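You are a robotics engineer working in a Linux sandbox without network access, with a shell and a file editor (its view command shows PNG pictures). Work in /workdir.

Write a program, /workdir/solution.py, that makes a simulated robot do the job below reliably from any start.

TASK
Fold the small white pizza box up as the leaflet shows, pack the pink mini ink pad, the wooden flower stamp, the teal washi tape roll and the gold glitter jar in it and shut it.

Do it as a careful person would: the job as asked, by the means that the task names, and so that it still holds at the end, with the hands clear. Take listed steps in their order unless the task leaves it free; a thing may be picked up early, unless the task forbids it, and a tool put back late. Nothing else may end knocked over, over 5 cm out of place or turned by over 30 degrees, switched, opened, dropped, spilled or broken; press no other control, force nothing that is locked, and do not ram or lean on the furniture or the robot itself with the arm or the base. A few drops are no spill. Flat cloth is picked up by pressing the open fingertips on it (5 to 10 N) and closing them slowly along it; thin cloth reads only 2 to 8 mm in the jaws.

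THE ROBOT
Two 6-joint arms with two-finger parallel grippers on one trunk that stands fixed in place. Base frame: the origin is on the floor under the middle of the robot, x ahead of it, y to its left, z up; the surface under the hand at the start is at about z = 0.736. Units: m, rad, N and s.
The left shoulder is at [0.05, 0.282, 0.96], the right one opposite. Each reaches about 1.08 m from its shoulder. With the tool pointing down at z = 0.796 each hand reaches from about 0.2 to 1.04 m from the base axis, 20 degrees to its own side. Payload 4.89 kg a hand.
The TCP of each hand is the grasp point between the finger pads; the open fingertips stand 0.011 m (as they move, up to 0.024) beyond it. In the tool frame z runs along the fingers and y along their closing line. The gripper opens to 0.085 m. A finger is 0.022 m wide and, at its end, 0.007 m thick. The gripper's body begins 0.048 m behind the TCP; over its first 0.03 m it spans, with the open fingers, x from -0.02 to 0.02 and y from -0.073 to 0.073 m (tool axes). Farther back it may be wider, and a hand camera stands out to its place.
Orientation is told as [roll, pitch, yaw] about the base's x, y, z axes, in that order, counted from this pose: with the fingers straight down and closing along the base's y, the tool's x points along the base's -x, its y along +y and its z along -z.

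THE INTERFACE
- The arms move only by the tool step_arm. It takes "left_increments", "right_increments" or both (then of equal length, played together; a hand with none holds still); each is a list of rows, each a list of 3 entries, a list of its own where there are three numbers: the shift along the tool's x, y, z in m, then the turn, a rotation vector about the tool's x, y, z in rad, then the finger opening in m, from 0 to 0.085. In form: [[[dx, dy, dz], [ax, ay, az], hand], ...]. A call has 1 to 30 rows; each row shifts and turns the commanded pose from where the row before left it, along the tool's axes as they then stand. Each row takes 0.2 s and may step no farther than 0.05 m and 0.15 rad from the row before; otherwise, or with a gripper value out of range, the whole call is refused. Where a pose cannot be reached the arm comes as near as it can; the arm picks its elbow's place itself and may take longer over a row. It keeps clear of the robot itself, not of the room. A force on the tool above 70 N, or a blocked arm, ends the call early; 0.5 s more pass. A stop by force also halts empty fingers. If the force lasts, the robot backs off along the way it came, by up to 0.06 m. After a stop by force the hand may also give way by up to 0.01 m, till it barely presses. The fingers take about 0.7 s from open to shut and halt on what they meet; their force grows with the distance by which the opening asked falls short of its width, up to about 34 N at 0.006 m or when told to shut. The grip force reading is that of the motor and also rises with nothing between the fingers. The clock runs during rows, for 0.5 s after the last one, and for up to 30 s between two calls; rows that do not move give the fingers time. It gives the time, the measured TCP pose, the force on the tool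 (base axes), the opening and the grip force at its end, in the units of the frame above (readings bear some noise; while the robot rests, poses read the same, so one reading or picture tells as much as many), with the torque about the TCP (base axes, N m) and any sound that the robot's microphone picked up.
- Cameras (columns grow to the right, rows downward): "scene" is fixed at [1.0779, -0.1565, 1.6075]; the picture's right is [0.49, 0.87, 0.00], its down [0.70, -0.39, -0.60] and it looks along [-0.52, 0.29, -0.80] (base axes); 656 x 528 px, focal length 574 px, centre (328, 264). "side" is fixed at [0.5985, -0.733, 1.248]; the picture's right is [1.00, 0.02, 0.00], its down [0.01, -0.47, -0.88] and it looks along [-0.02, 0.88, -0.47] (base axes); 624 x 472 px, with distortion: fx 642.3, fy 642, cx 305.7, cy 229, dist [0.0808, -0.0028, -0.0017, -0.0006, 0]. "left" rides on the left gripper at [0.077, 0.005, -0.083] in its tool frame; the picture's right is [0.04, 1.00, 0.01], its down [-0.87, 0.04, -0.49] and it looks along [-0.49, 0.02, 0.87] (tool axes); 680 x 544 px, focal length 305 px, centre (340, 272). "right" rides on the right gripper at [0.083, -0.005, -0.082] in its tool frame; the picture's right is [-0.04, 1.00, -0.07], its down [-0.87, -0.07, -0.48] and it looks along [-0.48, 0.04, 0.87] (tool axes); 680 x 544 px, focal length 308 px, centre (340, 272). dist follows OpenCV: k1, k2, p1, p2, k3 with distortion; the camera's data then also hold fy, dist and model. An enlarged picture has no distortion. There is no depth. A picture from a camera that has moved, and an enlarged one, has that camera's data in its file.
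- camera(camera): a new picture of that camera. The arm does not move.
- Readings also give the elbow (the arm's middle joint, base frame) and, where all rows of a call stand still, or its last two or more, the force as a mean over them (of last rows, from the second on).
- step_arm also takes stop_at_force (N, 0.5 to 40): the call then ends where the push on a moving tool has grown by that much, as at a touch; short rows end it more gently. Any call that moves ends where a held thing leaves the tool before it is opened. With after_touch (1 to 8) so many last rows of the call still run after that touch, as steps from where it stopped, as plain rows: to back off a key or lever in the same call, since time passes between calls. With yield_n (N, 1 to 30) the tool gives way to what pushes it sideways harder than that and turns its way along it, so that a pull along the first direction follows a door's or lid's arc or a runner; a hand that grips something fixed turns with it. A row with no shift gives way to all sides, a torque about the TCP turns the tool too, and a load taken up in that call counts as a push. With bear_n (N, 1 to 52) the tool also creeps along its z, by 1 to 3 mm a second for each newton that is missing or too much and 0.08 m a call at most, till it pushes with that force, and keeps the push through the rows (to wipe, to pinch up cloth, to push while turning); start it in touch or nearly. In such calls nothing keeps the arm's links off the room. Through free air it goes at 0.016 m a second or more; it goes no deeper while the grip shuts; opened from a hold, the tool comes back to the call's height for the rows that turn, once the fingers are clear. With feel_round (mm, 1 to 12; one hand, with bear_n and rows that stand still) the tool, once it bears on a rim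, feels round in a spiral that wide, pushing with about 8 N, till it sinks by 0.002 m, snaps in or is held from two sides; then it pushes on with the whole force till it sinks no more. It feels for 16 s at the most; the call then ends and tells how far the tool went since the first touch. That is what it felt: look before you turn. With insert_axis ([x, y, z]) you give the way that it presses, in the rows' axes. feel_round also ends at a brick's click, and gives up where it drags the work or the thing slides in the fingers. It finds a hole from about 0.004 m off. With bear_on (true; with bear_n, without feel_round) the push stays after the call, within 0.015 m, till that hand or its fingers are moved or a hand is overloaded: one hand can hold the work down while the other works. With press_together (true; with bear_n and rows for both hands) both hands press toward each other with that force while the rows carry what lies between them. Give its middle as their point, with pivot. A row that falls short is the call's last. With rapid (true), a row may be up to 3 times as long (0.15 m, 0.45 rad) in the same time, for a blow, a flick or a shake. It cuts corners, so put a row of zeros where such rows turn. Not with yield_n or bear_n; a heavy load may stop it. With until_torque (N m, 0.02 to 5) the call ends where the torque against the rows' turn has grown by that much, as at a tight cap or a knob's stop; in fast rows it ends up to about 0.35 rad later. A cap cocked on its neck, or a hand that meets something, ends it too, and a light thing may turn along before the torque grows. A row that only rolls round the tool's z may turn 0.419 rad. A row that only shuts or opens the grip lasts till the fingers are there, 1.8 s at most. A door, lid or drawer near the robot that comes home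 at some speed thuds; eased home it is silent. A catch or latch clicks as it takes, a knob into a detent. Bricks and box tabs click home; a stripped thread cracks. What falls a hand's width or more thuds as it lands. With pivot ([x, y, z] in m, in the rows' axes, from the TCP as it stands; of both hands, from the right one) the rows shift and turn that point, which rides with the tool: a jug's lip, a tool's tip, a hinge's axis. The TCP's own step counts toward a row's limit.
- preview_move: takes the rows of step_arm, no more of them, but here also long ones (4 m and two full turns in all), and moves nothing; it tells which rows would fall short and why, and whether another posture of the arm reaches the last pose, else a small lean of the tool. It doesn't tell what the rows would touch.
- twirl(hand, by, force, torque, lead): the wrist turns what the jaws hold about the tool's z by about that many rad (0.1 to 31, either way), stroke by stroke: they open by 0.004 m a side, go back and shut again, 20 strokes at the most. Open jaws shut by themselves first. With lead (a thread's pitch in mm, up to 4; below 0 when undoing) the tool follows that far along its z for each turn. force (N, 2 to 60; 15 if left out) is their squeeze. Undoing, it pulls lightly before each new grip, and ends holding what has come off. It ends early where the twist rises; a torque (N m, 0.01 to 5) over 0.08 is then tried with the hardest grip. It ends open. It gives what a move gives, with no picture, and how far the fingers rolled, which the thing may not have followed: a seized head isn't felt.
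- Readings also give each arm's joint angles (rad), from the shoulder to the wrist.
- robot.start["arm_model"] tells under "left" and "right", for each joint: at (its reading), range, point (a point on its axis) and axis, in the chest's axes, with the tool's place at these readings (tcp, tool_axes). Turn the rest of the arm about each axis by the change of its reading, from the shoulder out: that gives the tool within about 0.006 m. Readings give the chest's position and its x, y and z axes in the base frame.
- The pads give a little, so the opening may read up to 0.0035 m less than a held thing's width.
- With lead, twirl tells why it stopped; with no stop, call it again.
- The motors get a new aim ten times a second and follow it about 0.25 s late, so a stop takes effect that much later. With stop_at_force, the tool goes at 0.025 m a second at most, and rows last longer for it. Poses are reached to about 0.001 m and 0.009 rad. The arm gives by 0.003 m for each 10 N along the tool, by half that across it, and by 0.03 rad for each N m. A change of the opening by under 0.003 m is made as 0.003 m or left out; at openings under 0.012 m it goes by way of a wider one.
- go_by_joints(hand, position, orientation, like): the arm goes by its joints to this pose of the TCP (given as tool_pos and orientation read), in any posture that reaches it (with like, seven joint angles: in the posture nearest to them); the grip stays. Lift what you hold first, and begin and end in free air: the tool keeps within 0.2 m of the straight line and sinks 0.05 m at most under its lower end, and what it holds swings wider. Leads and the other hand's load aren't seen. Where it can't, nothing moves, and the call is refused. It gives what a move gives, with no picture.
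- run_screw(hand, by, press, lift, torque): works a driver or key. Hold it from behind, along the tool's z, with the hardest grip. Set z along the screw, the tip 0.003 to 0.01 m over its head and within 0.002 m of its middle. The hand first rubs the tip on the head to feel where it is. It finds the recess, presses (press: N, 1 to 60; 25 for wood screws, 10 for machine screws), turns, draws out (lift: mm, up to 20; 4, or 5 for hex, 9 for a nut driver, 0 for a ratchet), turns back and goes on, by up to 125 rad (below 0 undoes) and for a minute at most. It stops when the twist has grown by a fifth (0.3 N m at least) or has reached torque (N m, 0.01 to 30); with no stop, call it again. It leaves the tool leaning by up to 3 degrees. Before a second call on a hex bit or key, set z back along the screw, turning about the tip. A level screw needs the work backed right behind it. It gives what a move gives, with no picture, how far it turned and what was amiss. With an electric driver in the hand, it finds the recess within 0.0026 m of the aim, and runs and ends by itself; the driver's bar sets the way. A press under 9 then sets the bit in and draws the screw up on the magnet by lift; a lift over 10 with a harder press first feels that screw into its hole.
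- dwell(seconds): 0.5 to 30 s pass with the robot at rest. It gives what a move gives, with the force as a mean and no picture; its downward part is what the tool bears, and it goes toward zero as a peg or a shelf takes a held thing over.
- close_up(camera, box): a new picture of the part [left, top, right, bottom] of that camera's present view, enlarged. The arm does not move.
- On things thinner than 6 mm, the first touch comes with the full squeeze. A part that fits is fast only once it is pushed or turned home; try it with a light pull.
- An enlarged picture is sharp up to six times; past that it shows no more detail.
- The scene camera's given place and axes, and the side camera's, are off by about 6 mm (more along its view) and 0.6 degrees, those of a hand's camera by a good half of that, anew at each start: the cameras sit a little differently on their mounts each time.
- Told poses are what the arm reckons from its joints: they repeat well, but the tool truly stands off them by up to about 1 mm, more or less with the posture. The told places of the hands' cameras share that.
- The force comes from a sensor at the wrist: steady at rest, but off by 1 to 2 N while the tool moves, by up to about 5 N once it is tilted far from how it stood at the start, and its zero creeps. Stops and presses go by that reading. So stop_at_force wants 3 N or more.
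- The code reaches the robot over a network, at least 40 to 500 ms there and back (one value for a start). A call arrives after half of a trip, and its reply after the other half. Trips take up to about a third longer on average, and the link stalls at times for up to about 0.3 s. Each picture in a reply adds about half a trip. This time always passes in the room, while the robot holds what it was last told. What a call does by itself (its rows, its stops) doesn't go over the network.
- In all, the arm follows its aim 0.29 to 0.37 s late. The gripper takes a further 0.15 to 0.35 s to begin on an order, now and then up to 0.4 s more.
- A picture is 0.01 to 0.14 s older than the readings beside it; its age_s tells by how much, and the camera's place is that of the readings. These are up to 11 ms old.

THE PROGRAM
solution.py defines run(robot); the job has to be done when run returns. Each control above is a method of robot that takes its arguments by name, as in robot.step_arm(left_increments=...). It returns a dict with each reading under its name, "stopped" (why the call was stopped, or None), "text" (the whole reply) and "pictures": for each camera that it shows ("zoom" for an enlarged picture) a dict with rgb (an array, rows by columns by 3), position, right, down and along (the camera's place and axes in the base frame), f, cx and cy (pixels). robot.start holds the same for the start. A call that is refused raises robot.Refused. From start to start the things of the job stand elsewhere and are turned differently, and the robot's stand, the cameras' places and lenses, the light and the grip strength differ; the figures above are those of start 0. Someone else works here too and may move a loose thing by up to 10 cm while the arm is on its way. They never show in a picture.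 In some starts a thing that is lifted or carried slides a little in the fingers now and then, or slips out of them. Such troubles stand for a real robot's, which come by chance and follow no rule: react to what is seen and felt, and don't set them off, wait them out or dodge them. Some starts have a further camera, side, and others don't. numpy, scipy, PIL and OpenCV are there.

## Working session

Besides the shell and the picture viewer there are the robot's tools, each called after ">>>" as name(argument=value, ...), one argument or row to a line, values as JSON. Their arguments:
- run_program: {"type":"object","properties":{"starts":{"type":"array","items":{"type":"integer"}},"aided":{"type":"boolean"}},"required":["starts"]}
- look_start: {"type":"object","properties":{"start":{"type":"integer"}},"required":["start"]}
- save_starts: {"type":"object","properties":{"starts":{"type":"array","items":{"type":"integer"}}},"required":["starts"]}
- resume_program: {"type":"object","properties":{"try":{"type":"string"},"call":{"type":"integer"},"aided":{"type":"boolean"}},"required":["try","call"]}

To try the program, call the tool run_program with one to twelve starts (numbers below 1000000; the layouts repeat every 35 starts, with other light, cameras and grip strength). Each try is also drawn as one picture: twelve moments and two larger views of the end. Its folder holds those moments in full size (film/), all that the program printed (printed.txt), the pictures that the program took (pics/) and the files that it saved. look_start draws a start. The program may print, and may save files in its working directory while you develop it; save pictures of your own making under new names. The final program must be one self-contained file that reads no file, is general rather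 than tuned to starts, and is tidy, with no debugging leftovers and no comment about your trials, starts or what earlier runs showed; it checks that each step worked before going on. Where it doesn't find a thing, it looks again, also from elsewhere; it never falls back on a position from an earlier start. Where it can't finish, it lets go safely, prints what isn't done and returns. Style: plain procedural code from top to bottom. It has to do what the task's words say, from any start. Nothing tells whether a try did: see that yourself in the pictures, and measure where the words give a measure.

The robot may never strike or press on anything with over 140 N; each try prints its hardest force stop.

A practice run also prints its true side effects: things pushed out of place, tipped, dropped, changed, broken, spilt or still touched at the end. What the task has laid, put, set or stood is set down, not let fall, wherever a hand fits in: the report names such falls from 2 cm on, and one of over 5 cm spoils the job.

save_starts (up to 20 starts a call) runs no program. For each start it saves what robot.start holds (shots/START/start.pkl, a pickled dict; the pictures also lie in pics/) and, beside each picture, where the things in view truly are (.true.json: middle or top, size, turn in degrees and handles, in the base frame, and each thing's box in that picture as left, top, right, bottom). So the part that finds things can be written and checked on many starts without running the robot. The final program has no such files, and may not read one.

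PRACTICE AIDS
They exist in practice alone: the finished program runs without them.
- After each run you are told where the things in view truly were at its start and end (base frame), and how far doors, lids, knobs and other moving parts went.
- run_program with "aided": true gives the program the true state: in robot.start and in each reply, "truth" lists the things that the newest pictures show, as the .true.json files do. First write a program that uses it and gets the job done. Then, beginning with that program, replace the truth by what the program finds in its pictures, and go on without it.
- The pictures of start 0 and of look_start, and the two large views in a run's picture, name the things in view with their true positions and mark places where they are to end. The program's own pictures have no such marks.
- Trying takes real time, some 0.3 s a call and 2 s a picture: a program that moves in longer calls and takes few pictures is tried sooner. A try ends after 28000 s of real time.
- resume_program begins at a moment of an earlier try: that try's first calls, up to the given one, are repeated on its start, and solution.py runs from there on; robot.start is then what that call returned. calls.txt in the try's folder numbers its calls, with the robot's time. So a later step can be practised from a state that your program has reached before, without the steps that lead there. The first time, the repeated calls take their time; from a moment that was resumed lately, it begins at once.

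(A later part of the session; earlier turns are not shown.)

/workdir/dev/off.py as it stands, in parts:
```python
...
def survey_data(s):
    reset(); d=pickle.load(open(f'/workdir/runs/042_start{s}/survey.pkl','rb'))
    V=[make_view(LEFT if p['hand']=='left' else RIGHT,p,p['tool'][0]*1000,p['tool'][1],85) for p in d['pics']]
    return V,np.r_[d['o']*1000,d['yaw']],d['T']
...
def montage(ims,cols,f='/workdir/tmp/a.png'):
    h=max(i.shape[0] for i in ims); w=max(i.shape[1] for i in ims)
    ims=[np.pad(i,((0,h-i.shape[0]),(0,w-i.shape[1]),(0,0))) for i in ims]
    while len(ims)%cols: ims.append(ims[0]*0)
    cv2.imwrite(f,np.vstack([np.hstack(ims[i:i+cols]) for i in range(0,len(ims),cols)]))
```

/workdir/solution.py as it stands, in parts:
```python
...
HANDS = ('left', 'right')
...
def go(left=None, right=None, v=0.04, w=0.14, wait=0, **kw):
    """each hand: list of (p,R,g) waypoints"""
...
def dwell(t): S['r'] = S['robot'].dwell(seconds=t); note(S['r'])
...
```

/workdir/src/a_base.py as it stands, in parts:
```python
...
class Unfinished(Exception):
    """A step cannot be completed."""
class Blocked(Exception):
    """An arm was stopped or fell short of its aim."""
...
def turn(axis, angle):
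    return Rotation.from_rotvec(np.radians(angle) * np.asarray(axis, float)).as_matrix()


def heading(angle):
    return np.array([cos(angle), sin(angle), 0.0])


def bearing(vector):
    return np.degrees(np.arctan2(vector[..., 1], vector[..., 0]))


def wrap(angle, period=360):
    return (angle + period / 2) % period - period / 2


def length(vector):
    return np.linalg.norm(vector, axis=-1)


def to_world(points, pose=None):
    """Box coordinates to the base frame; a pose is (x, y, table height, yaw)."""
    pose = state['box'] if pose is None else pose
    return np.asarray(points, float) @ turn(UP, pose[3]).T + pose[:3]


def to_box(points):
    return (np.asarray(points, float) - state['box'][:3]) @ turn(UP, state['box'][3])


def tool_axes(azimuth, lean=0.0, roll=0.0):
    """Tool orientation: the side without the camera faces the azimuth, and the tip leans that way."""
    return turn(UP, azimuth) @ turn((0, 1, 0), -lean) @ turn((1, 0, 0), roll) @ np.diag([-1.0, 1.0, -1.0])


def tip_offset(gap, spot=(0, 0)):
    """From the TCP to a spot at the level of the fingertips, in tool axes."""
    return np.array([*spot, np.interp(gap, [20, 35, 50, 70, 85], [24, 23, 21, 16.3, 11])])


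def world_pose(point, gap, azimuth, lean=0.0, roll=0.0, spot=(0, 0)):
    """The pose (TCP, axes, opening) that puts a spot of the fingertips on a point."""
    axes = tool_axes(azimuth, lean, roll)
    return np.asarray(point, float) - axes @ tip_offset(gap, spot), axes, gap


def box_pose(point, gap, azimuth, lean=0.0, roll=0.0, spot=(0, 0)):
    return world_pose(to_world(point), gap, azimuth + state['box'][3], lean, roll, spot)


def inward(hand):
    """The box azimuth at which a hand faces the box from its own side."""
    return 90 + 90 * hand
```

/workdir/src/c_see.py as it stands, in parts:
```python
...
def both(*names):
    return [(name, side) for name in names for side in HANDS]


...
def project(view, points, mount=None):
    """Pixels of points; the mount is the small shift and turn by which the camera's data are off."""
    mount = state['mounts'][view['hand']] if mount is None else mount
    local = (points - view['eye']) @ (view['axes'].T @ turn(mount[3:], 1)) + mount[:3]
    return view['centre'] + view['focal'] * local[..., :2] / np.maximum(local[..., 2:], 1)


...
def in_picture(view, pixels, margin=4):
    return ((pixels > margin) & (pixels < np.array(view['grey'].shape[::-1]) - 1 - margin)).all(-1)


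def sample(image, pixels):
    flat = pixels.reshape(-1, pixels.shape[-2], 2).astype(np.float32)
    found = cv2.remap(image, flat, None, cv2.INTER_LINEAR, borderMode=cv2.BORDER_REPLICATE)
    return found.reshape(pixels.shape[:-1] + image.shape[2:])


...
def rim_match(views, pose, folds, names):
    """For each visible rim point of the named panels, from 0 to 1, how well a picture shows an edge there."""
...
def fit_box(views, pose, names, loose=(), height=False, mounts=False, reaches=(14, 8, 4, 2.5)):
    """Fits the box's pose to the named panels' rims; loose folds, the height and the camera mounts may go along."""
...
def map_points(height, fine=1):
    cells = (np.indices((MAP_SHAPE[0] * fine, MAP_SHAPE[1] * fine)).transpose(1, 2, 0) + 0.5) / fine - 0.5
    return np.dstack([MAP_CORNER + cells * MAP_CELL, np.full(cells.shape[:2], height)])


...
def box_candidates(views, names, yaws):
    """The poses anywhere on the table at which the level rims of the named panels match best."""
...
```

View /workdir/tmp/a.png

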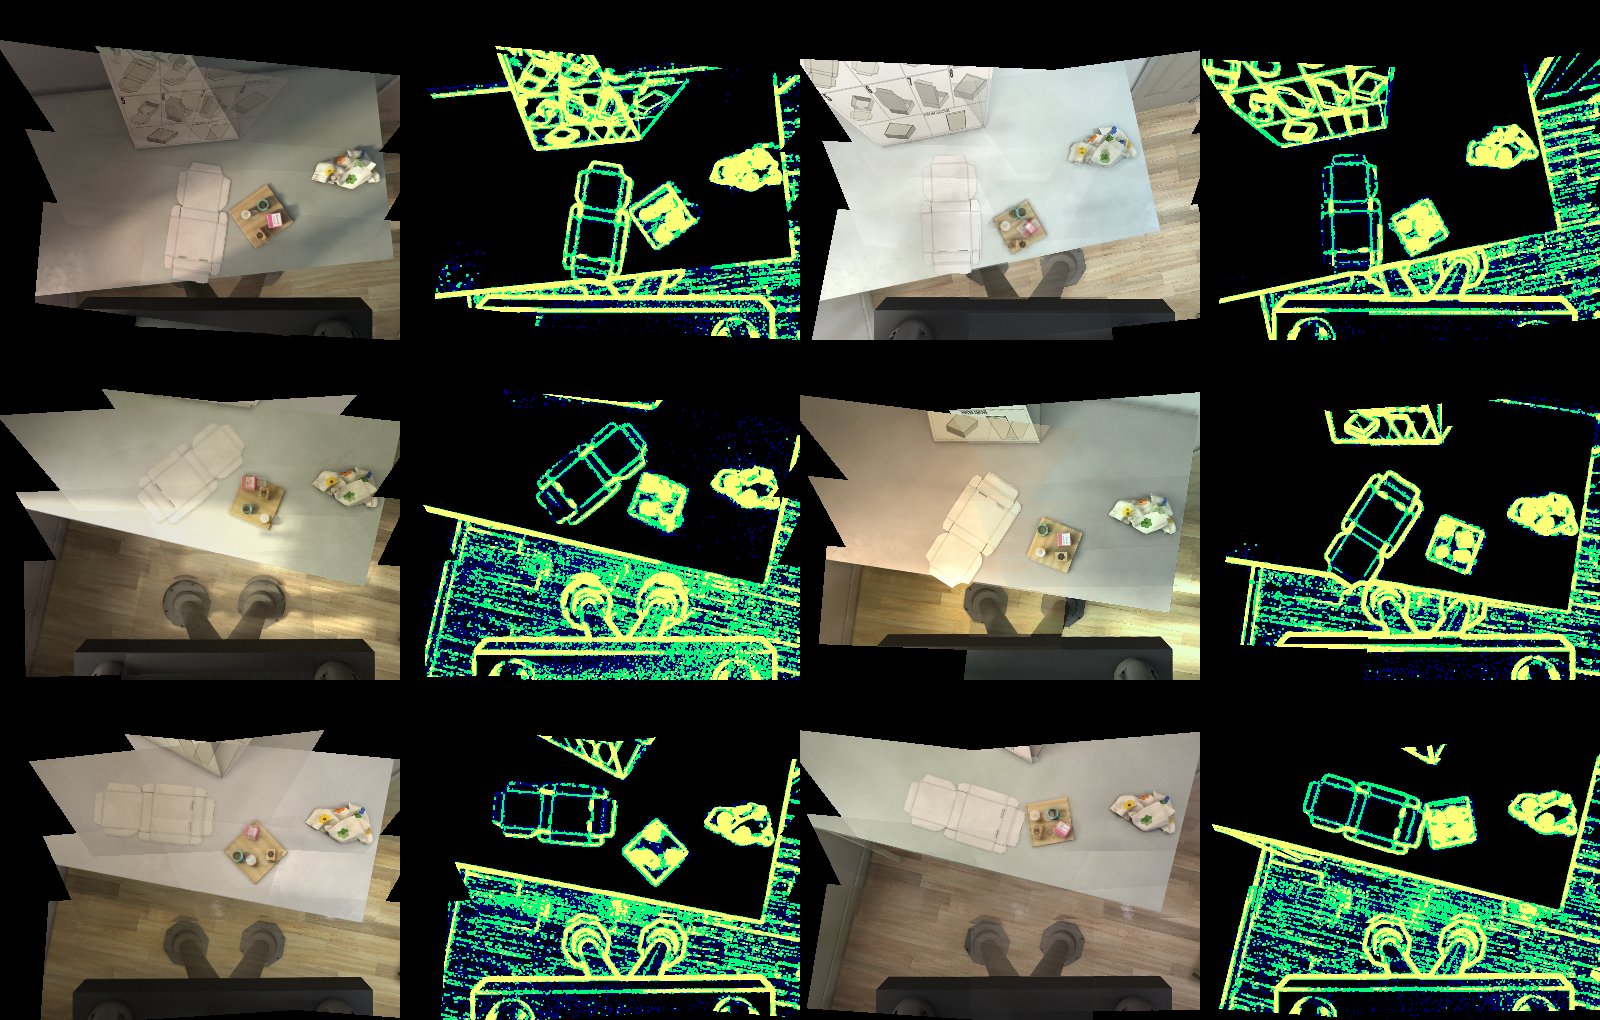

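```bash
cd /workdir && cat > src/b_move.py <<'E'
# ---------------------------------------------------------------- moving the arms

def call(control, **arguments):
    reply = getattr(state['robot'], control)(**arguments)
    if 'left_tool_pos' in reply:
        state['reading'] = reply
    state['clicks'] += sum(line.count('click') for line in reply['text'].split('\n') if line.startswith('heard'))
    return reply


def reading(hand, name):
    return np.array(state['reading'][f'{HANDS[hand]}_{name}'], float)


def measured(hand):
    axes = Rotation.from_euler('xyz', reading(hand, 'orientation')).as_matrix() @ tool_axes(0)
    return 1000 * reading(hand, 'tool_pos'), axes


def fingertip(hand, spot=(0, 0)):
    tcp, axes = measured(hand)
    return tcp + axes @ tip_offset(state['aims'][hand][2], spot)


def aim_at_measured(hand):
    state['aims'][hand] = (*measured(hand), state['aims'][hand][2])


def blend(start, end, share):
    swing = Rotation.from_matrix(start[1].T @ end[1]).as_rotvec()
    return start[0] + share * (end[0] - start[0]), start[1] @ Rotation.from_rotvec(share * swing).as_matrix(), end[2]


def increment(start, end):
    return [(start[1].T @ (end[0] - start[0]) / 1000).tolist(),
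            Rotation.from_matrix(start[1].T @ end[1]).as_rotvec().tolist(), float(end[2]) / 1000]


def move_hands(paths, step=40, wait=0):
    """Takes each hand through its poses, at most step mm a row, then stands still for wait rows."""
    rows = {hand: [state['aims'][hand]] for hand in paths}
    for poses in zip(*paths.values()):
        legs = [increment(rows[hand][-1], pose) for hand, pose in zip(paths, poses)]
        count = int(max(max(1000 * length(shift) / step, length(swing) / 0.14) for shift, swing, _ in legs)) + 1
        for hand, pose in zip(paths, poses):
            rows[hand] += [blend(rows[hand][-1], pose, (k + 1) / count) for k in range(count)]
    rows = {hand: poses[1:] + poses[-1:] * wait for hand, poses in rows.items()}
    while any(rows.values()):
        reply = call('step_arm', **{f'{HANDS[hand]}_increments': list(map(increment, [state['aims'][hand]] + poses,
                                                                          poses[:30])) for hand, poses in rows.items()})
        stop = reply['stopped'] or ('out of reach' if 'out of reach' in reply['text'] else '')
        row = re.search(r'row (\d+)', stop)
        for hand, poses in rows.items():
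            done = int(row.group(1)) if row else len(poses[:30])
            state['aims'][hand], rows[hand] = poses[done - 1], poses[done - bool(stop):]
            if not stop and length(measured(hand)[0] - poses[done - 1][0]) > 25:
                stop = 'an arm fell short'
        if stop:
            for hand in paths:
                aim_at_measured(hand)
            if 'held thing' not in stop:
                raise Blocked(stop)
            if state['carrying']:
                state['carrying'] = False
                raise Blocked(stop)


def move(hand, *poses, step=40, wait=0):
    move_hands({hand: poses}, step, wait)


def set_gap(hand, gap, wait=3):
    move(hand, (*state['aims'][hand][:2], gap), wait=wait)
    return 1000 * float(reading(hand, 'grip_width'))


def raised(pose, height):
    """The pose lifted until its fingertips are at least so high over the table."""
    tcp, axes, gap = pose
    return tcp + UP * max(0, state['box'][2] + height - (tcp + axes @ tip_offset(gap))[2]), axes, gap


def travel(targets, height=75):
    """Goes up, across at no less than the height, and down to the targets."""
    move_hands({hand: [raised(state['aims'][hand], height), raised(pose, height), pose]
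                for hand, pose in targets.items()})


def arm_base(hand):
    return np.array([60.0, -420.0 * hand, 960.0])


def out_of_reach(hand, wrists):
    """By how much wrist places lie too near to or too far from the arm's base."""
    distance = length(wrists[..., :2] - arm_base(hand)[:2])
    return np.maximum(WRIST_NEAREST - distance, distance - WRIST_FARTHEST).clip(0)


def within_reach(hand, pose):
    """The pose shifted level until the arm can take it."""
    wrist = pose[0] - WRIST_LENGTH * pose[1][:, 2] - arm_base(hand)
    distance = length(wrist[:2])
    allowed = np.clip(distance, WRIST_NEAREST, np.sqrt(WRIST_FARTHEST ** 2 - 1.2 * wrist[2] ** 2))
    return pose[0] + (allowed - distance) * heading(bearing(wrist)), pose[1], pose[2]


def hold_down(hand, x, y, gap=0, depth=12, height=75):
    """Presses the flat card onto the table, leaning away to the hand's own side."""
    above, pressed = (box_pose((x, y, z), gap, inward(hand), 27, spot=(11, 0)) for z in (9, 3 - depth))
    travel({hand: above}, height)
    move(hand, pressed, step=4, wait=1)


E
cat > src/d_table.py <<'E'
# ---------------------------------------------------------------- looking

def take_view(hand):
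    picture = call('camera', camera=HANDS[hand])['pictures'][HANDS[hand]]
    if length(measured(hand)[0] - state['aims'][hand][0]) > 1:
        aim_at_measured(hand)
    return make_view(hand, picture, *measured(hand), state['aims'][hand][2])


def views_from(poses, height):
    travel({hand: within_reach(hand, pose) for hand, pose in poses.items()}, height)
    call('dwell', seconds=0.5)
    return [take_view(hand) for hand in poses]


def views_of_box(hands=HANDS, y=0, height=100):
    """Pictures of the box from its left and from its right."""
    ahead = np.clip(state['box'][3] + 90, -20, 25)
    return views_from({hand: world_pose(to_world((0, y, 160)) - 90 * heading(ahead + 90 * hand), OPEN,
                                        ahead + 90 * hand, 20) for hand in hands}, height)


def search_box(views, names, yaws, height=False):
    fits = [fit_box(views, pose, names, height=height) for pose in box_candidates(views, names, yaws)]
    return max(fits, key=lambda fit: fit[2])


def measure_fold(views, name):
    """The angle of a crease at which its panel's rim matches the pictures best."""
    angles = np.arange(-20.0, 135.0)
    scores = [(rim_match(views, state['box'], {**state['folds'], name: a}, [name]) - 0.35).sum() for a in angles]
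    state['folds'][name] = angles[ndimage.gaussian_filter1d(scores, 1.0).argmax()]


def look(firm, unsure=(), hands=HANDS, y=0, height=100):
    """Finds the box by its firm panels, then measures the unsure creases."""
    for wider in (False, True):
        if wider:
            state['box'] = search_box(survey(), firm, state['box'][3] + np.arange(-60, 61, 3))[0]
        for _ in range(2):
            views = views_of_box(HANDS if wider else hands, y, height)
            pose, _, match = fit_box(views, state['box'], firm)
            if match < 0.7:
                pose, _, match = search_box(views, firm, state['box'][3] + np.arange(-60, 61, 3))
            if match < 0.62:
                break
            shift, state['box'] = length(pose[:2] - state['box'][:2]), pose
            if shift < 40:
                for name in unsure:
                    measure_fold(views, name)
                return views
    raise Unfinished('the box is not to be found')


def survey():
    """Pictures of the whole table from high above."""
    return [view for x, lean in ((510, -30), (600, 0), (785, 22))
            for view in views_from({hand: world_pose((x, -250 * hand, state['box'][2] + 330), OPEN, 0, lean)
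                                    for hand in HANDS}, 250)]


def map_table(views):
    """Finds the table's front edge, and each cell's distance from whatever else stands on the table."""
    points, detail, seen = map_points(state['box'][2], 2), 0, 1e-15
    for view in views:
        pixels = project(view, points)
        colour = np.log(sample(view['rgb'], pixels) + 20)
        sharp = length(cv2.GaussianBlur(colour, (0, 0), 0.8) - cv2.GaussianBlur(colour, (0, 0), 2.5))
        weight = in_picture(view, pixels) / length(points - view['eye']) ** 3
        detail, seen = detail + ndimage.maximum_filter(sharp, 3) * weight, seen + weight
    detail, points = (detail / seen)[::2, ::2], map_points(state['box'][2])

    middle = to_world((0, 66, 0))
    angle, back, aside = np.meshgrid(np.arange(-35, 35, 0.5), np.arange(0, 500, 4), np.arange(-500, 400, 10),
                                     indexing='ij')
    lines = np.stack([middle[0] - back * cos(angle) - aside * sin(angle),
                      middle[1] - back * sin(angle) + aside * cos(angle)], -1)
    cover = on_map(np.minimum(detail / 0.12, 1), lines).mean(2)
    nearest = np.flatnonzero(cover.max(0) > 0.8 * cover.max())[0]
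    i, j = np.unravel_index(ndimage.uniform_filter(cover, 3)[:, :nearest + 6].argmax(), cover[:, :nearest + 6].shape)
    state['edge'] = heading(angle[i, j, 0])[:2], middle @ heading(angle[i, j, 0]) - back[i, j, 0]

    card = np.zeros(MAP_SHAPE, np.uint8)
    for panel in PANELS.values():
        corners = (to_world(np.pad(panel['hull'], ((0, 0), (0, 1))))[:, :2] - MAP_CORNER) / MAP_CELL
        cv2.fillConvexPoly(card, corners[:, ::-1].round().astype(np.int32), 1)
    things = (detail > 0.07) & (on_table(points) > 24) & (ndimage.distance_transform_edt(card == 0) > 3.5)
    taken = np.zeros(MAP_SHAPE, np.uint8)
    for contour in cv2.findContours(things.astype(np.uint8), cv2.RETR_EXTERNAL, cv2.CHAIN_APPROX_NONE)[0]:
        if len(contour) > 30:
            cv2.fillConvexPoly(taken, cv2.convexHull(contour), 1)
    state['room'] = MAP_CELL * (ndimage.distance_transform_edt(1 - taken) - ndimage.distance_transform_edt(taken))


def on_map(cells, points):
    return ndimage.map_coordinates(cells, np.moveaxis((points[..., :2] - MAP_CORNER) / MAP_CELL, -1, 0),
                                   order=1, mode='nearest')


def on_table(points):
    """How far points lie behind the table's front edge."""
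    return points[..., :2] @ state['edge'][0] - state['edge'][1]


def find_blank():
    """Finds the flat blank, feels the table's height on it and trues up the hand cameras by it."""
    for _ in range(4):
        views = survey()
        pose, _, match = search_box(views, PANELS, np.arange(-270.0, 90.0, 3), height=True)
        if match < 0.55:
            continue
        state['box'] = pose
        map_table(views)
        spot = to_world((0, 30, 0))
        azimuth = bearing(spot - arm_base(LEFT)) - np.interp(length((spot - arm_base(LEFT))[:2]), [450, 750], [80, 20])
        high, low = (world_pose(spot + UP * z, 0, azimuth, 27, spot=(11, 0)) for z in (20, -14))
        travel({LEFT: high, RIGHT: world_pose((500, -300, pose[2] + 300), OPEN, 45, 10)}, 300)
        for share in np.arange(1, 12) / 11:
            move(LEFT, blend(high, low, share))
            if (measured(LEFT)[0] - state['aims'][LEFT][0])[2] > 2:
                break
        state['box'][2] = fingertip(LEFT, (11, 0))[2] - 3
        near = views_of_box(y=30)
        again, _, match = fit_box(near, state['box'], PANELS, reaches=(20, 14, 8))
        if length(again[:2] - pose[:2]) < 20:
            state['box'] = fit_box(views + near, again, PANELS, mounts=True, reaches=(14, 14, 8, 4, 2.5, 2))[0]
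            if rim_match(near, state['box'], state['folds'], PANELS).mean() > 0.7:
                return
            state['mounts'] = {hand: np.zeros(6) for hand in HANDS}
    raise Unfinished('the flat box is not to be found')


# ---------------------------------------------------------------- sliding the box to where it can be worked on

def mirrored(*points):
    return np.array([(side * x, y, 0.0) for x, y in points for side in HANDS])


TRAY_OUTLINE = [(78, y) for y in range(-84, 125, 26)]
LID_OUTLINE = [(95, 146), (104, 163), (104, 193), (104, 224), (104, 255), (80, 280), (55, 305), (18, 305)]
BLANK_OUTLINE = [(24, -167), (72, -167), (105, -128)] + [(116, y) for y in range(-107, 125, 28)] + LID_OUTLINE

# For each part of the job: the room it needs, the points that must be on the table, and where the wrists go.
NEEDS = {
    'sides': (mirrored(*BLANK_OUTLINE, (140, -12), (140, 12)), mirrored((60, -60)),
              {hand: [(150 * hand, 0, 0), (125 * hand, -115, 0), (125 * hand, 115, 0)] for hand in HANDS}),
    'front': (mirrored(*TRAY_OUTLINE, *LID_OUTLINE, (75, -120), (72, -167)), mirrored((10, -135)),
              {LEFT: [(-180, -77, 0), (-125, 40, 0)], RIGHT: [(0, -200, 0), (0, -45, 0)]}),
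    'lid': (mirrored(*TRAY_OUTLINE, *LID_OUTLINE, (122, 185), (20, 322)), mirrored((60, 15)),
            {LEFT: [(-150, 185, 0), (-15, 338, 0)], RIGHT: [(140, 185, 0), (0, -100, 0), (0, 95, 0)]}),
    'packing': (mirrored(*TRAY_OUTLINE, (75, 180), (75, 240), (20, 270)), mirrored((70, -78)),
                {LEFT: [(-85, 240, 0), (-85, -90, 0)], RIGHT: [(-35, 35, 0), (150, 110, 0), (200, -78, 0)]}),
}


def shortfall(job, places, yaw):
    """How many mm of room, table and reach a job lacks with the box at each of the places."""
    outline, support, wrists = NEEDS[job]

    def placed(points):
        return places[..., None, :2] + (np.asarray(points, float) @ turn(UP, yaw).T)[:, :2]

    return ((8 - on_map(state['room'], placed(outline))).clip(0).max(-1) + (-on_table(placed(support))).clip(0).max(-1)
            + sum(out_of_reach(hand, placed(wrists[hand])).max(-1) for hand in HANDS) * 1.5)


def places_around():
    return state['box'][:2] + 8.0 * (np.indices((81, 81)).reshape(2, -1).T - 40)


def straight_ahead(places):
    """The direction halfway between the two arms' directions to a place."""
    return sum(bearing(places[..., :2] - arm_base(hand)[:2]) for hand in HANDS) / 2


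def working_pose():
    """A pose with the lid pointing away from the robot that suits all parts of the job."""
    places, yaws = places_around(), np.arange(-102, -69, 4)
    costs = [sum(shortfall(job, places, yaw) * (1 if job == 'sides' else 0.15) for job in NEEDS)
             + 0.03 * length(places - state['box'][:2]) + 0.3 * abs(yaw + 90 - 0.5 * straight_ahead(places))
             for yaw in yaws]
    k, i = np.unravel_index(np.argmin(costs), np.shape(costs))
    return np.r_[places[i], state['box'][2], yaws[k]]


def sliding_path(goal):
    """Poses from the blank's to the goal that keep it on the table and clear of other things."""
    count = int(max(abs(goal[3] - state['box'][3]) / 5, length(goal[:2] - state['box'][:2]) / 15)) + 3
    path, outline = np.linspace(state['box'], goal, count), mirrored(*BLANK_OUTLINE)

    def bent(change):
        return path + np.pad(change.reshape(-1, 2), ((1, 1), (0, 2)))

    def costs(change):
        rims = np.array([to_world(outline, pose) for pose in bent(change)])
        middles = np.array([to_world((0, 66, 0), pose) for pose in bent(change)])
        return np.r_[np.diff(middles, axis=0).ravel(), 2 * (12 - on_map(state['room'], rims)).clip(0).ravel(),
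                     (110 - on_table(middles)).clip(0)]

    return bent(least_squares(costs, np.zeros(2 * count - 4), x_scale=20, max_nfev=40).x)


def sliding_grip(path):
    """Two spots on ears or wings, and the hands' azimuths, by which the blank can be led farthest along the path."""
    spots, options = mirrored((96, -101), (96, 100), (87, 200)), {LEFT: [], RIGHT: []}
    ahead = straight_ahead(path[0])
    for hand in HANDS:
        for spot in spots:
            track = np.array([to_world(spot, pose) for pose in path])
            for azimuth in ahead + hand * np.array([90, 60, 30]):
                wrists = track - (WRIST_LENGTH + 24) * sin(27) * heading(azimuth)
                options[hand].append((track, azimuth, (out_of_reach(hand, wrists) < 10) & (on_table(track) > 15)))
    grips = []
    for left in options[LEFT]:
        for right in options[RIGHT]:
            apart = (left[0] - right[0]) @ heading(ahead + 90)
            count = np.cumprod(left[2] & right[2] & (apart > 125) & (length(left[0] - right[0]) > 185)).sum()
            grips.append((count, apart[:max(count, 1)].min() + right[1] - left[1], {LEFT: left[:2], RIGHT: right[:2]}))
    count, _, grip = max(grips, key=lambda option: option[:2])
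    return {hand: (track[:count], azimuth) for hand, (track, azimuth) in grip.items()} if count > 1 else None


def turn_blank():
    """Turns the flat blank into the working pose under two pressing fingertips."""
    goal = working_pose()
    for _ in range(8):
        if abs(goal[3] - state['box'][3]) < 6 and length(goal[:2] - state['box'][:2]) < 15:
            return
        grip = sliding_grip(sliding_path(goal))
        if grip is None:
            break

        def poses(z):
            return {hand: [world_pose(point + UP * z, 0, azimuth, 27, spot=(11, 0)) for point in track]
                    for hand, (track, azimuth) in grip.items()}

        travel({hand: track[0] for hand, track in poses(12).items()}, 90)
        move_hands({hand: track[:1] for hand, track in poses(-2).items()}, step=4)
        move_hands(poses(-2), step=12, wait=1)
        move_hands({hand: track[-1:] for hand, track in poses(20).items()}, step=6)
        look(PANELS, y=30)
    raise Unfinished('the flat box cannot be turned to face the robot')


def make_room_for(job, firm, y=0):
    """Slides the box under one fingertip if the next job cannot be done where it lies."""
    places = places_around()
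    costs = shortfall(job, places, state['box'][3]) + 0.1 * length(places - state['box'][:2])
    if shortfall(job, state['box'], state['box'][3]) > costs.min() + 8:
        hold_down(LEFT, 0, y, depth=6)
        tcp, axes, gap = state['aims'][LEFT]
        end = tcp + np.r_[places[costs.argmin()] - state['box'][:2], 0], axes, gap
        move(LEFT, end, end, raised(end, 25), step=8)
        state['box'][:2] = places[costs.argmin()]
        look(firm)


E
cat > src/e_fold.py <<'E'
# ---------------------------------------------------------------- folding

LID_PANELS = ['back', 'lid', 'flap', *both('wing')]
FRONT_PANELS = ['front', 'top', 'inner']
FLAT_AFTER_SIDES = ['floor', *FRONT_PANELS, *LID_PANELS]
FLAT_AFTER_FRONT = ['floor', *LID_PANELS]
TRAY_PANELS = ['front', *both('side', 'back ear')]


def pad_pose(hand, crease, way, out, z):
    """One finger's rubber pad faces a crease from beyond it, so far out and so high."""
    jaw = 1 if abs(wrap(way + 90 - (90 + 10 * hand))) < 90 else -1
    return box_pose(np.r_[crease, z] + out * heading(way), 40, way + 90 * jaw, roll=10 * jaw, spot=(0, -20 * jaw))


def lift_edge(hand, crease, way, width, squeeze, top):
    """Presses a pad against the cut edge of a flat panel and takes the edge up by friction."""
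    def pad(out, z):
        return pad_pose(hand, crease, way, out, z)

    travel({hand: pad(width + 6, 7)})
    move(hand, pad(width + 5, 0.6), pad(width - squeeze, 0.6), step=3, wait=2)
    move(hand, *[pad(width * cos(a) - squeeze, 0.9 + 0.92 * width * sin(a)) for a in range(4, top + 1, 4)],
         step=10, wait=1)
    move(hand, pad(width + 10, 32), pad(width + 10, 55), step=15)


def fold_over(hand, crease, way, width, angle, seconds):
    """Folds a lifted panel well past upright and keeps it there, for it springs back by about half."""
    def pad(out, z):
        return pad_pose(hand, crease, way, out, z)

    def arc(a):
        return pad((width - 7) * cos(a) + 1.5 * sin(a), 1.5 + (width - 7) * sin(a) - 1.5 * cos(a))

    travel({hand: pad(width + 7, 5)})
    move(hand, pad(0.88 * width, 5), pad(0.66 * width, 0.4 * width), *map(arc, np.linspace(60, angle, 8)), step=6)
    call('dwell', seconds=seconds)
    move(hand, *map(arc, np.linspace(angle, 50, 6)), pad(30, 60), step=10)


def raise_side(side):
    folds, name, crease, way = state['folds'], ('side', side), (76.5 * side, 0), 90 - 90 * side
    for attempt in range(4):
        hold_down(-side, -50 * side, 0, gap=70)
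        if folds[name] < 18:
            lift_edge(side, crease, way, 39.5, 14 + 2 * attempt, 48)
            look(FLAT_AFTER_SIDES, [name], [side])
        if folds[name] >= 18:
            fold_over(side, crease, way, 39.5, 150, 30 if folds[name] > 60 else 14)
        look(FLAT_AFTER_SIDES, [name])
        if folds[name] >= 80 - 3 * attempt:
            return
    raise Unfinished('a side wall does not stay up')


def sweep_ear(side, end, start, angle):
    """Swings the ear at the front (-1) or back (+1) end of a side wall inward with the shut fingers."""
    tilt = min(state['folds']['side', side], 88)
    up_wall, off_wall = np.array([side * cos(tilt), 0, sin(tilt)]), np.array([-side * sin(tilt), 0, cos(tilt)])
    along_wall, corner = np.array([0, end, 0]), np.array([76.5 * side, 78.2 * end, 1.5])

    def finger(a, height=13):
        point = (corner + height * up_wall + 30 * (along_wall * cos(a) + off_wall * sin(a))
                 - 13.5 * (off_wall * cos(a) - along_wall * sin(a)))
        return box_pose(point, 0, inward(side), 12)

    travel({side: finger(start)})
    move(side, *map(finger, np.linspace(start, angle, 17)), step=10, wait=2)
    move(side, *map(finger, (125, 95, 65)), finger(60, 65), step=15)


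def nudge_side(side, x):
    def finger(x, z):
        return box_pose((x * side, 0, z), 0, inward(side), 12, spot=(-11, 0))

    travel({side: finger(100, 28)})
    move(side, finger(x, 28), step=6, wait=8)
    move(side, finger(95, 28), finger(95, 70), step=20)


def fold_ears(side):
    folds, ears = state['folds'], {-1: ('front ear', side), 1: ('back ear', side)}
    for attempt in range(4):
        hold_down(-side, -30 * side, 0, gap=50)
        for end, ear in ears.items():
            if folds[ear] < 70:
                sweep_ear(side, end, max(folds[ear], 0) - 32, 156 + 4 * attempt)
        nudge_side(side, 75.5 - 1.5 * attempt)
        look(FLAT_AFTER_SIDES, [('side', side), *ears.values()])
        if folds['side', side] >= 80 - attempt and min(folds[ear] for ear in ears.values()) >= 70 - 4 * attempt:
            return
    raise Unfinished('an ear does not stay folded in')


def on_inner_wall(front, top, inner, along, off):
    """The y and z of a point so far along the inner wall and so far off its outer face."""
    point = np.array([-81.6, 1.5])
    for angle, width in ((front, 39.1), (front + top, 6.6), (front + top + inner, along)):
        point = point + width * np.array([-cos(angle), sin(angle)])
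    return point - off * np.array([sin(angle), cos(angle)])


def roll_front_wall():
    """Pushes the front wall up by its inner wall, and rolls that over the ears with the jaws astride."""
    def finger(y, z, gap=0, roll=0):
        return box_pose((0, y, z), gap, inward(RIGHT), roll=roll, spot=(0, -gap / 2))

    travel({RIGHT: finger(-182, 5)})
    move(RIGHT, *[finger(y, z) for y, z in ((-171, 5), (-164, 16), (-156.7, 22), (-148, 24), (-140, 25))],
         step=4, wait=1)
    rising = [on_inner_wall(front, 14, inner, along, 8) - (5, 7.5)
              for front, inner, along in ((12, 72, 25), (35, 70, 27), (60, 70, 28), (75, 72, 28), (81, 78, 28))]
    move(RIGHT, *[finger(*point) for point in rising], finger(*rising[-1], 0, 5), step=5, wait=1)
    for gap in (13, 20, 28):
        move(RIGHT, finger(*rising[-1], gap, 5), step=2, wait=1)
    for a, roll in ((0, -15), (15, -20), (30, -20), (42, -15), (52, -10), (62, -5), (71, 0)):
        y, z = -80.5 + 24 * cos(a) + 1.5 * sin(a) + a / 18, 46 - 26 * sin(a) + 1.5 * cos(a) - a / 18
        move(RIGHT, finger(y, z, (y + 84) / cos(roll), roll), step=3, wait=2)


def lock_front_wall():
    """Squeezes the double wall while the other hand bears on its top, until the tabs click into their slots."""
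    clicks = state['clicks']
    move(RIGHT, box_pose((0, -75, 10), 24, inward(RIGHT)), step=3, wait=1)
    move(RIGHT, box_pose((0, -78.2, 11), 0, inward(RIGHT)), wait=4)
    above, pressed = (box_pose((-58, -77, z), 0, inward(LEFT), 30, spot=(11, 0)) for z in (50, 34))
    travel({LEFT: above})
    move(LEFT, pressed, step=2, wait=1)
    for _ in range(6):
        set_gap(RIGHT, 12.5)
        if state['clicks'] >= clicks + 2:
            break
        set_gap(RIGHT, 0)
    move(LEFT, raised(above, 75))
    set_gap(RIGHT, 40)


def fold_front():
    folds = state['folds']
    for attempt in range(4):
        hold_down(LEFT, -5, 40, depth=16)
        if folds['inner'] < 15:
            lift_edge(RIGHT, (0, -122.7), -90, 41.3, 18 + attempt, 52)
            look(FLAT_AFTER_FRONT, ['inner'], [RIGHT], y=-60)
        if folds['inner'] >= 15:
            roll_front_wall()
            lock_front_wall()
            folds.update(top=80, inner=100)
        look(LID_PANELS, ['front', *both('side', 'back ear')])
        if abs(folds['front'] - 90) < 6:
            return
    raise Unfinished('the front wall is not locked')


def fold_back_wall():
    """With the lid held down, stands the tray on its back wall; the box then lies on its lid."""
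    def pad(y, z):
        return box_pose((0, y, z), 60, inward(RIGHT), roll=-10, spot=(0, 30))

    def arc(a):
        return pad(85.6 - 164.7 * cos(a) - a / 15, 2 + 164.7 * sin(a) - min(a / 3, 15))

    hold_down(LEFT, -40, 185, gap=70)
    travel({RIGHT: pad(-95, 4)})
    move(RIGHT, arc(0), step=4, wait=1)
    move(RIGHT, *map(arc, range(5, 101, 5)), step=20)
    call('dwell', seconds=10)
    move(RIGHT, *map(arc, range(100, 29, -5)), pad(-65, 160), pad(-65, 180), step=20)


def crease_lid_panel(name, hand, crease, way, width, angle, least, spot):
    """Creases a wing or the flap until it rests at the least angle or more."""
    folds = state['folds']
    firm = [panel for panel in LID_PANELS if panel != name]
    for attempt in range(4):
        hold_down(-hand, *spot, height=110)
        if folds[name] < 18:
            lift_edge(hand, crease, way, width, 17 + attempt, 56)
            look(firm, [name], [hand], y=190)
        if folds[name] >= 18:
            fold_over(hand, crease, way, width, angle, 20 if folds[name] > 60 else 4)
        look(firm, [name], y=190)
        if folds[name] >= least - 2 * attempt:
            return
    raise Unfinished('a wing or the flap of the lid does not stay folded')


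def tip_back():
    """Lays the tray back on its floor."""
    def finger(a):
        point = 20, 81.6 - 110 * cos(a) + 6 * sin(a), 1.5 + 110 * sin(a) + 6 * cos(a)
        return box_pose(point, 0, inward(RIGHT), 27, spot=(11, 0))

    travel({RIGHT: finger(65)}, 160)
    move(RIGHT, *map(finger, range(60, -1, -5)), step=8)
    state['folds']['back'] = 42


def fold_box():
    turn_blank()
    make_room_for('sides', PANELS)
    for side in (RIGHT, LEFT):
        raise_side(side)
    for side in HANDS:
        fold_ears(side)
    make_room_for('front', FLAT_AFTER_SIDES)
    fold_front()
    make_room_for('lid', LID_PANELS)
    fold_back_wall()
    for side in (RIGHT, LEFT):
        crease_lid_panel(('wing', side), side, (72.35 * side, 185), 90 - 90 * side, 31.15, 170, 88,
                         (-30 * side, 185, 70))
    crease_lid_panel('flap', LEFT, (-15, 273.7), 90, 30.8, 112, 40, (20, 190, 0, 16))
    tip_back()
    look(TRAY_PANELS, ['back'])
    make_room_for('packing', TRAY_PANELS)


E
cat > dev/shim.py <<'E'
# ---- dev shim
import pickle as _pk, time as _tm
np.set_printoptions(precision=1, suppress=True, linewidth=200)
_D = {'n': 0, 'T': {}, 'views': [], 'fresh': set(), 'k': 0}
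_AB = {'left side':('side',-1),'right side':('side',1),'left back ear':('back ear',-1),'right back ear':('back ear',1),'left front ear':('front ear',-1),'right front ear':('front ear',1),'back wall':'back','front wall':'front','wall top':'top','inner wall':'inner','lid':'lid','lid flap':'flap','left lid wing':('wing',-1),'right lid wing':('wing',1)}
_SH = dict(zip(_AB.values(),'LS RS LBE RBE LFE RFE BW FW WT IW LID FLAP LW RW'.split()))
def log(*a): print(f"[{_D['n']} {state['reading']['time']:.0f}s]", *a, file=open('log.txt', 'a'))
def _tr(): return ' '.join(f"{_SH[v]}{_D['T'][n]['now']:.0f}" for n, v in _AB.items() if n in _D['fresh'] and abs(_D['T'][n]['now']) > 2)
def _err():
    b = _D['T'].get('box'); return '' if not b else f"true {to_box(1000*np.array(b['centre']))} y{b['yaw']:.0f} t{b['tilt']}"
_call0 = call
def call(control, **kw):
    _D['n'] += 1; r = _call0(control, **kw)
    if control != 'camera' or _D.get('last') != 'camera': _D['fresh'] = set()
    _D['last'] = control
    for t in r.get('truth') or []:
        n = t['name'].replace('small white pizza ', '').replace('box ', ''); _D['T'][n] = t; _D['fresh'].add(n)
    ex = [l for l in r['text'].split('\n') if l and not l.startswith(('time', 'left', 'right', 'chest', 'stops so'))]
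    if ex and control != 'camera': log('>>', str(ex)[:220])
    if control in ('step_arm', 'dwell'):
        print(_D['n'], *[f"{HANDS[h][0]}{to_box(fingertip(h))} F{reading(h,'ft_force')@turn(UP,state['box'][3])} g{1000*reading(h,'grip_width'):.1f}" for h in HANDS if f'{HANDS[h]}_increments' in kw], _tr(), _err(), file=open('trace.txt', 'a'))
    return r
_mv0 = make_view
def make_view(hand, picture, tcp, axes, gap):
    v = _mv0(hand, picture, tcp, axes, gap)
    _D['views'].append(dict(n=_D['n'], hand=hand, tool=(tcp, axes, gap), pic={k: x for k, x in picture.items() if k != 'rgb'}, T={k: _D['T'][k] for k in _D['T']}, box=state['box'].copy(), folds=dict(state['folds']), mounts=dict(state['mounts'])))
    _pk.dump(_D['views'], open('views.pkl', 'wb')); return v
_look0 = look
def look(firm, unsure=(), *a, **k):
    b = state['box'].copy(); v = _look0(firm, unsure, *a, **k)
    log('look d', (state['box'] - b)[[0, 1, 3]], f"q{rim_match(v, state['box'], state['folds'], firm).mean():.2f}", *[f"{_SH[n]}={state['folds'][n]:.0f}" for n in unsure], '|', _tr(), _err()); return v
def _wrap(name):
    f = globals()[name]
    def g(*a, **k):
        if name in _STAGES:
            _D['k'] += 1
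            if _RESUME and _D['k'] < _RESUME['k']: return
            _pk.dump(dict(k=_D['k'], n=_D['n'], state={x: (y.astype(np.float16) if x == 'room' else y) for x, y in state.items() if x not in ('robot', 'reading')}), open(f"state_{_D['k']}.pkl", 'wb'))
            log('== stage', _D['k'], name, str(a)[:24], state['box'])
        r = f(*a, **k)
        if name not in _STAGES: log(name, str(r)[:150] if name != 'search_box' else (r[0], r[2]))
        return r
    globals()[name] = g
_STAGES = 'find_blank turn_blank make_room_for raise_side fold_ears fold_front fold_back_wall crease_lid_panel tip_back pack_things shut_box'.split()
for _n in _STAGES + ['working_pose', 'search_box']:
    if _n in globals(): _wrap(_n)
_begin0 = begin
def begin(robot):
    if 'left_tool_pos' not in robot.start: robot.start.update(robot.dwell(seconds=0.5)); _D['n'] += 1
    _begin0(robot)
    if _RESUME:
        state.update(_RESUME['state']); _D['n'] += _RESUME['n']
        if 'room' in state: state['room'] = state['room'].astype(float)
E
cat > src/z_run.py <<'E'
# ---------------------------------------------------------------- the job

def begin(robot):
    state.update(robot=robot, reading=robot.start, clicks=0, carrying=False, box=np.array([0, 0, 740.0, -90]),
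                 folds=dict.fromkeys(PANELS, 0.0), mounts={hand: np.zeros(6) for hand in HANDS})
    state['aims'] = {hand: (*measured(hand), OPEN) for hand in HANDS}


def run(robot):
    begin(robot)
    find_blank()
    fold_box()
E
cat > mk.py <<'E'
# python3 mk.py [final | RUNDIRPREFIX STAGE] ; optional env X=dev/extra.py appended
import sys,glob,zlib,base64,pickle,os
src=''.join(open(f).read() for f in sorted(glob.glob('src/*.py')))
if sys.argv[1:]!=['final']:
    res='_RESUME=None\n'
    if len(sys.argv)>2:
        f=glob.glob(f'runs/{sys.argv[1]}*/state_{sys.argv[2]}.pkl'); f=min(f,key=len); raw=open(f,'rb').read(); print(f,'call',pickle.loads(raw)['n'])
        res=f'import pickle,zlib,base64\n_RESUME=pickle.loads(zlib.decompress(base64.b64decode({base64.b64encode(zlib.compress(raw))!r})))\n'
    src+=res+open('dev/shim.py').read()+(open(os.environ['X']).read() if os.environ.get('X') else '')
open('solution.py','w').write(src); compile(src,'s','exec')
E
python3 - <<'E'
import re
s=open('/workdir/src/e_fold.py').read()
s=s.replace("""    state['folds']['back'] = 42
""","""    state['folds']['back'] = 42
    look(TRAY_PANELS, ['back'])
""").replace("""    tip_back()
    look(TRAY_PANELS, ['back'])
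""","    tip_back()\n")
open('/workdir/src/e_fold.py','w').write(s)
E
cat > tmp/t3.py <<'E'
exec(open('/workdir/dev/off.py').read())
ims=[]
def cell(p): return np.round((p[...,:2]-MAP_CORNER)/MAP_CELL)[...,::-1].astype(np.int32)
for s in (3,8,13,22,27,31):
    V,tr,T=survey_data(s); state['box']=tr; t=time.time(); map_table(V[:6])
    im=np.dstack([(state['room']<0)*160,(on_table(map_points(0))<0)*90,state['room']*0]).astype(np.uint8)
    goal=working_pose(); print(s,tr,goal,{j:round(float(shortfall(j,goal,goal[3]))) for j in NEEDS},{j:round(float(shortfall(j,places_around(),goal[3]).min())) for j in NEEDS})
    for it in range(5):
        if abs(goal[3]-state['box'][3])<6 and length(goal[:2]-state['box'][:2])<15: break
        path=sliding_path(goal); g=sliding_grip(path)
        if g is None: print('  none'); break
        n=len(g[1][0]); print('  ',n,len(path),[(to_box(t[0])[:2],round(a)) for t,a in g.values()],min(on_map(state['room'],to_world(mirrored(*BLANK_OUTLINE),p)).min() for p in path).round())
        for p in path[:n]: cv2.polylines(im,[cv2.convexHull(cell(to_world(mirrored(*BLANK_OUTLINE),p)))],1,(90,90,90))
        for h in g: cv2.polylines(im,[cell(g[h][0])],0,(0,0,255) if h>0 else (0,255,255),2)
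        state['box']=path[n-1]
    cv2.polylines(im,[cv2.convexHull(cell(to_world(mirrored(*BLANK_OUTLINE),goal)))],1,(255,255,255))
    ims.append(im[::-1,::-1])
montage(ims,3)
E
time python3 tmp/t3.py
```

```text
3 [398.38 110.34 740.25 -98.43] [414.38 102.34 740.25 -86.  ] {'sides': 0, 'front': 0, 'lid': 0, 'packing': 0} {'sides': 0, 'front': 0, 'lid': 0, 'packing': 0}
   5 5 [(array([-96., 100.]), -83), (array([ 87., 200.]), 97)] 6.0
8 [428.79 287.62 742.75 -87.61] [492.79 263.62 742.75 -82.  ] {'sides': 0, 'front': 0, 'lid': 6, 'packing': 0} {'sides': 0, 'front': 0, 'lid': 0, 'packing': 0}
   7 7 [(array([-96., 100.]), -69), (array([ 87., 200.]), 111)] 14.0
13 [ 781.62  181.02  731.25 -140.26] [613.62 117.02 731.25 -74.  ] {'sides': 0, 'front': 37, 'lid': 1, 'packing': 16} {'sides': 0, 'front': 0, 'lid': 0, 'packing': 0}
   16 16 [(array([-96., 100.]), -79), (array([ 87., 200.]), 101)] 31.0
22 [645.33 167.75 747.25  57.19] [605.33 183.75 747.25 -82.  ] {'sides': 0, 'front': 0, 'lid': 0, 'packing': 0} {'sides': 0, 'front': 0, 'lid': 0, 'packing': 0}
   24 30 [(array([ 87., 200.]), -79), (array([  96., -101.]), 101)] 12.0
   8 8 [(array([-96., 100.]), -79), (array([  96., -101.]), 101)] 18.0
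27 [822.85 203.55 746.75  -5.23] [614.85 147.55 746.75 -78.  ] {'sides': 0, 'front': 35, 'lid': 14, 'packing': 6} {'sides': 0, 'front': 0, 'lid': 0, 'packing': 0}
   17 17 [(array([-96., 100.]), -78), (array([  96., -101.]), 72)] 11.0
31 [803.6  173.06 748.75 -16.65] [667.6  117.06 748.75 -86.  ] {'sides': 1, 'front': 57, 'lid': 136, 'packing': 21} {'sides': 0, 'front': 0, 'lid': 15, 'packing': 0}
   15 16 [(array([-96., 100.]), -80), (array([  96., -101.]), 100)] -3.0
real	0m6.837s
user	0m6.796s
sys	0m0.540s
```

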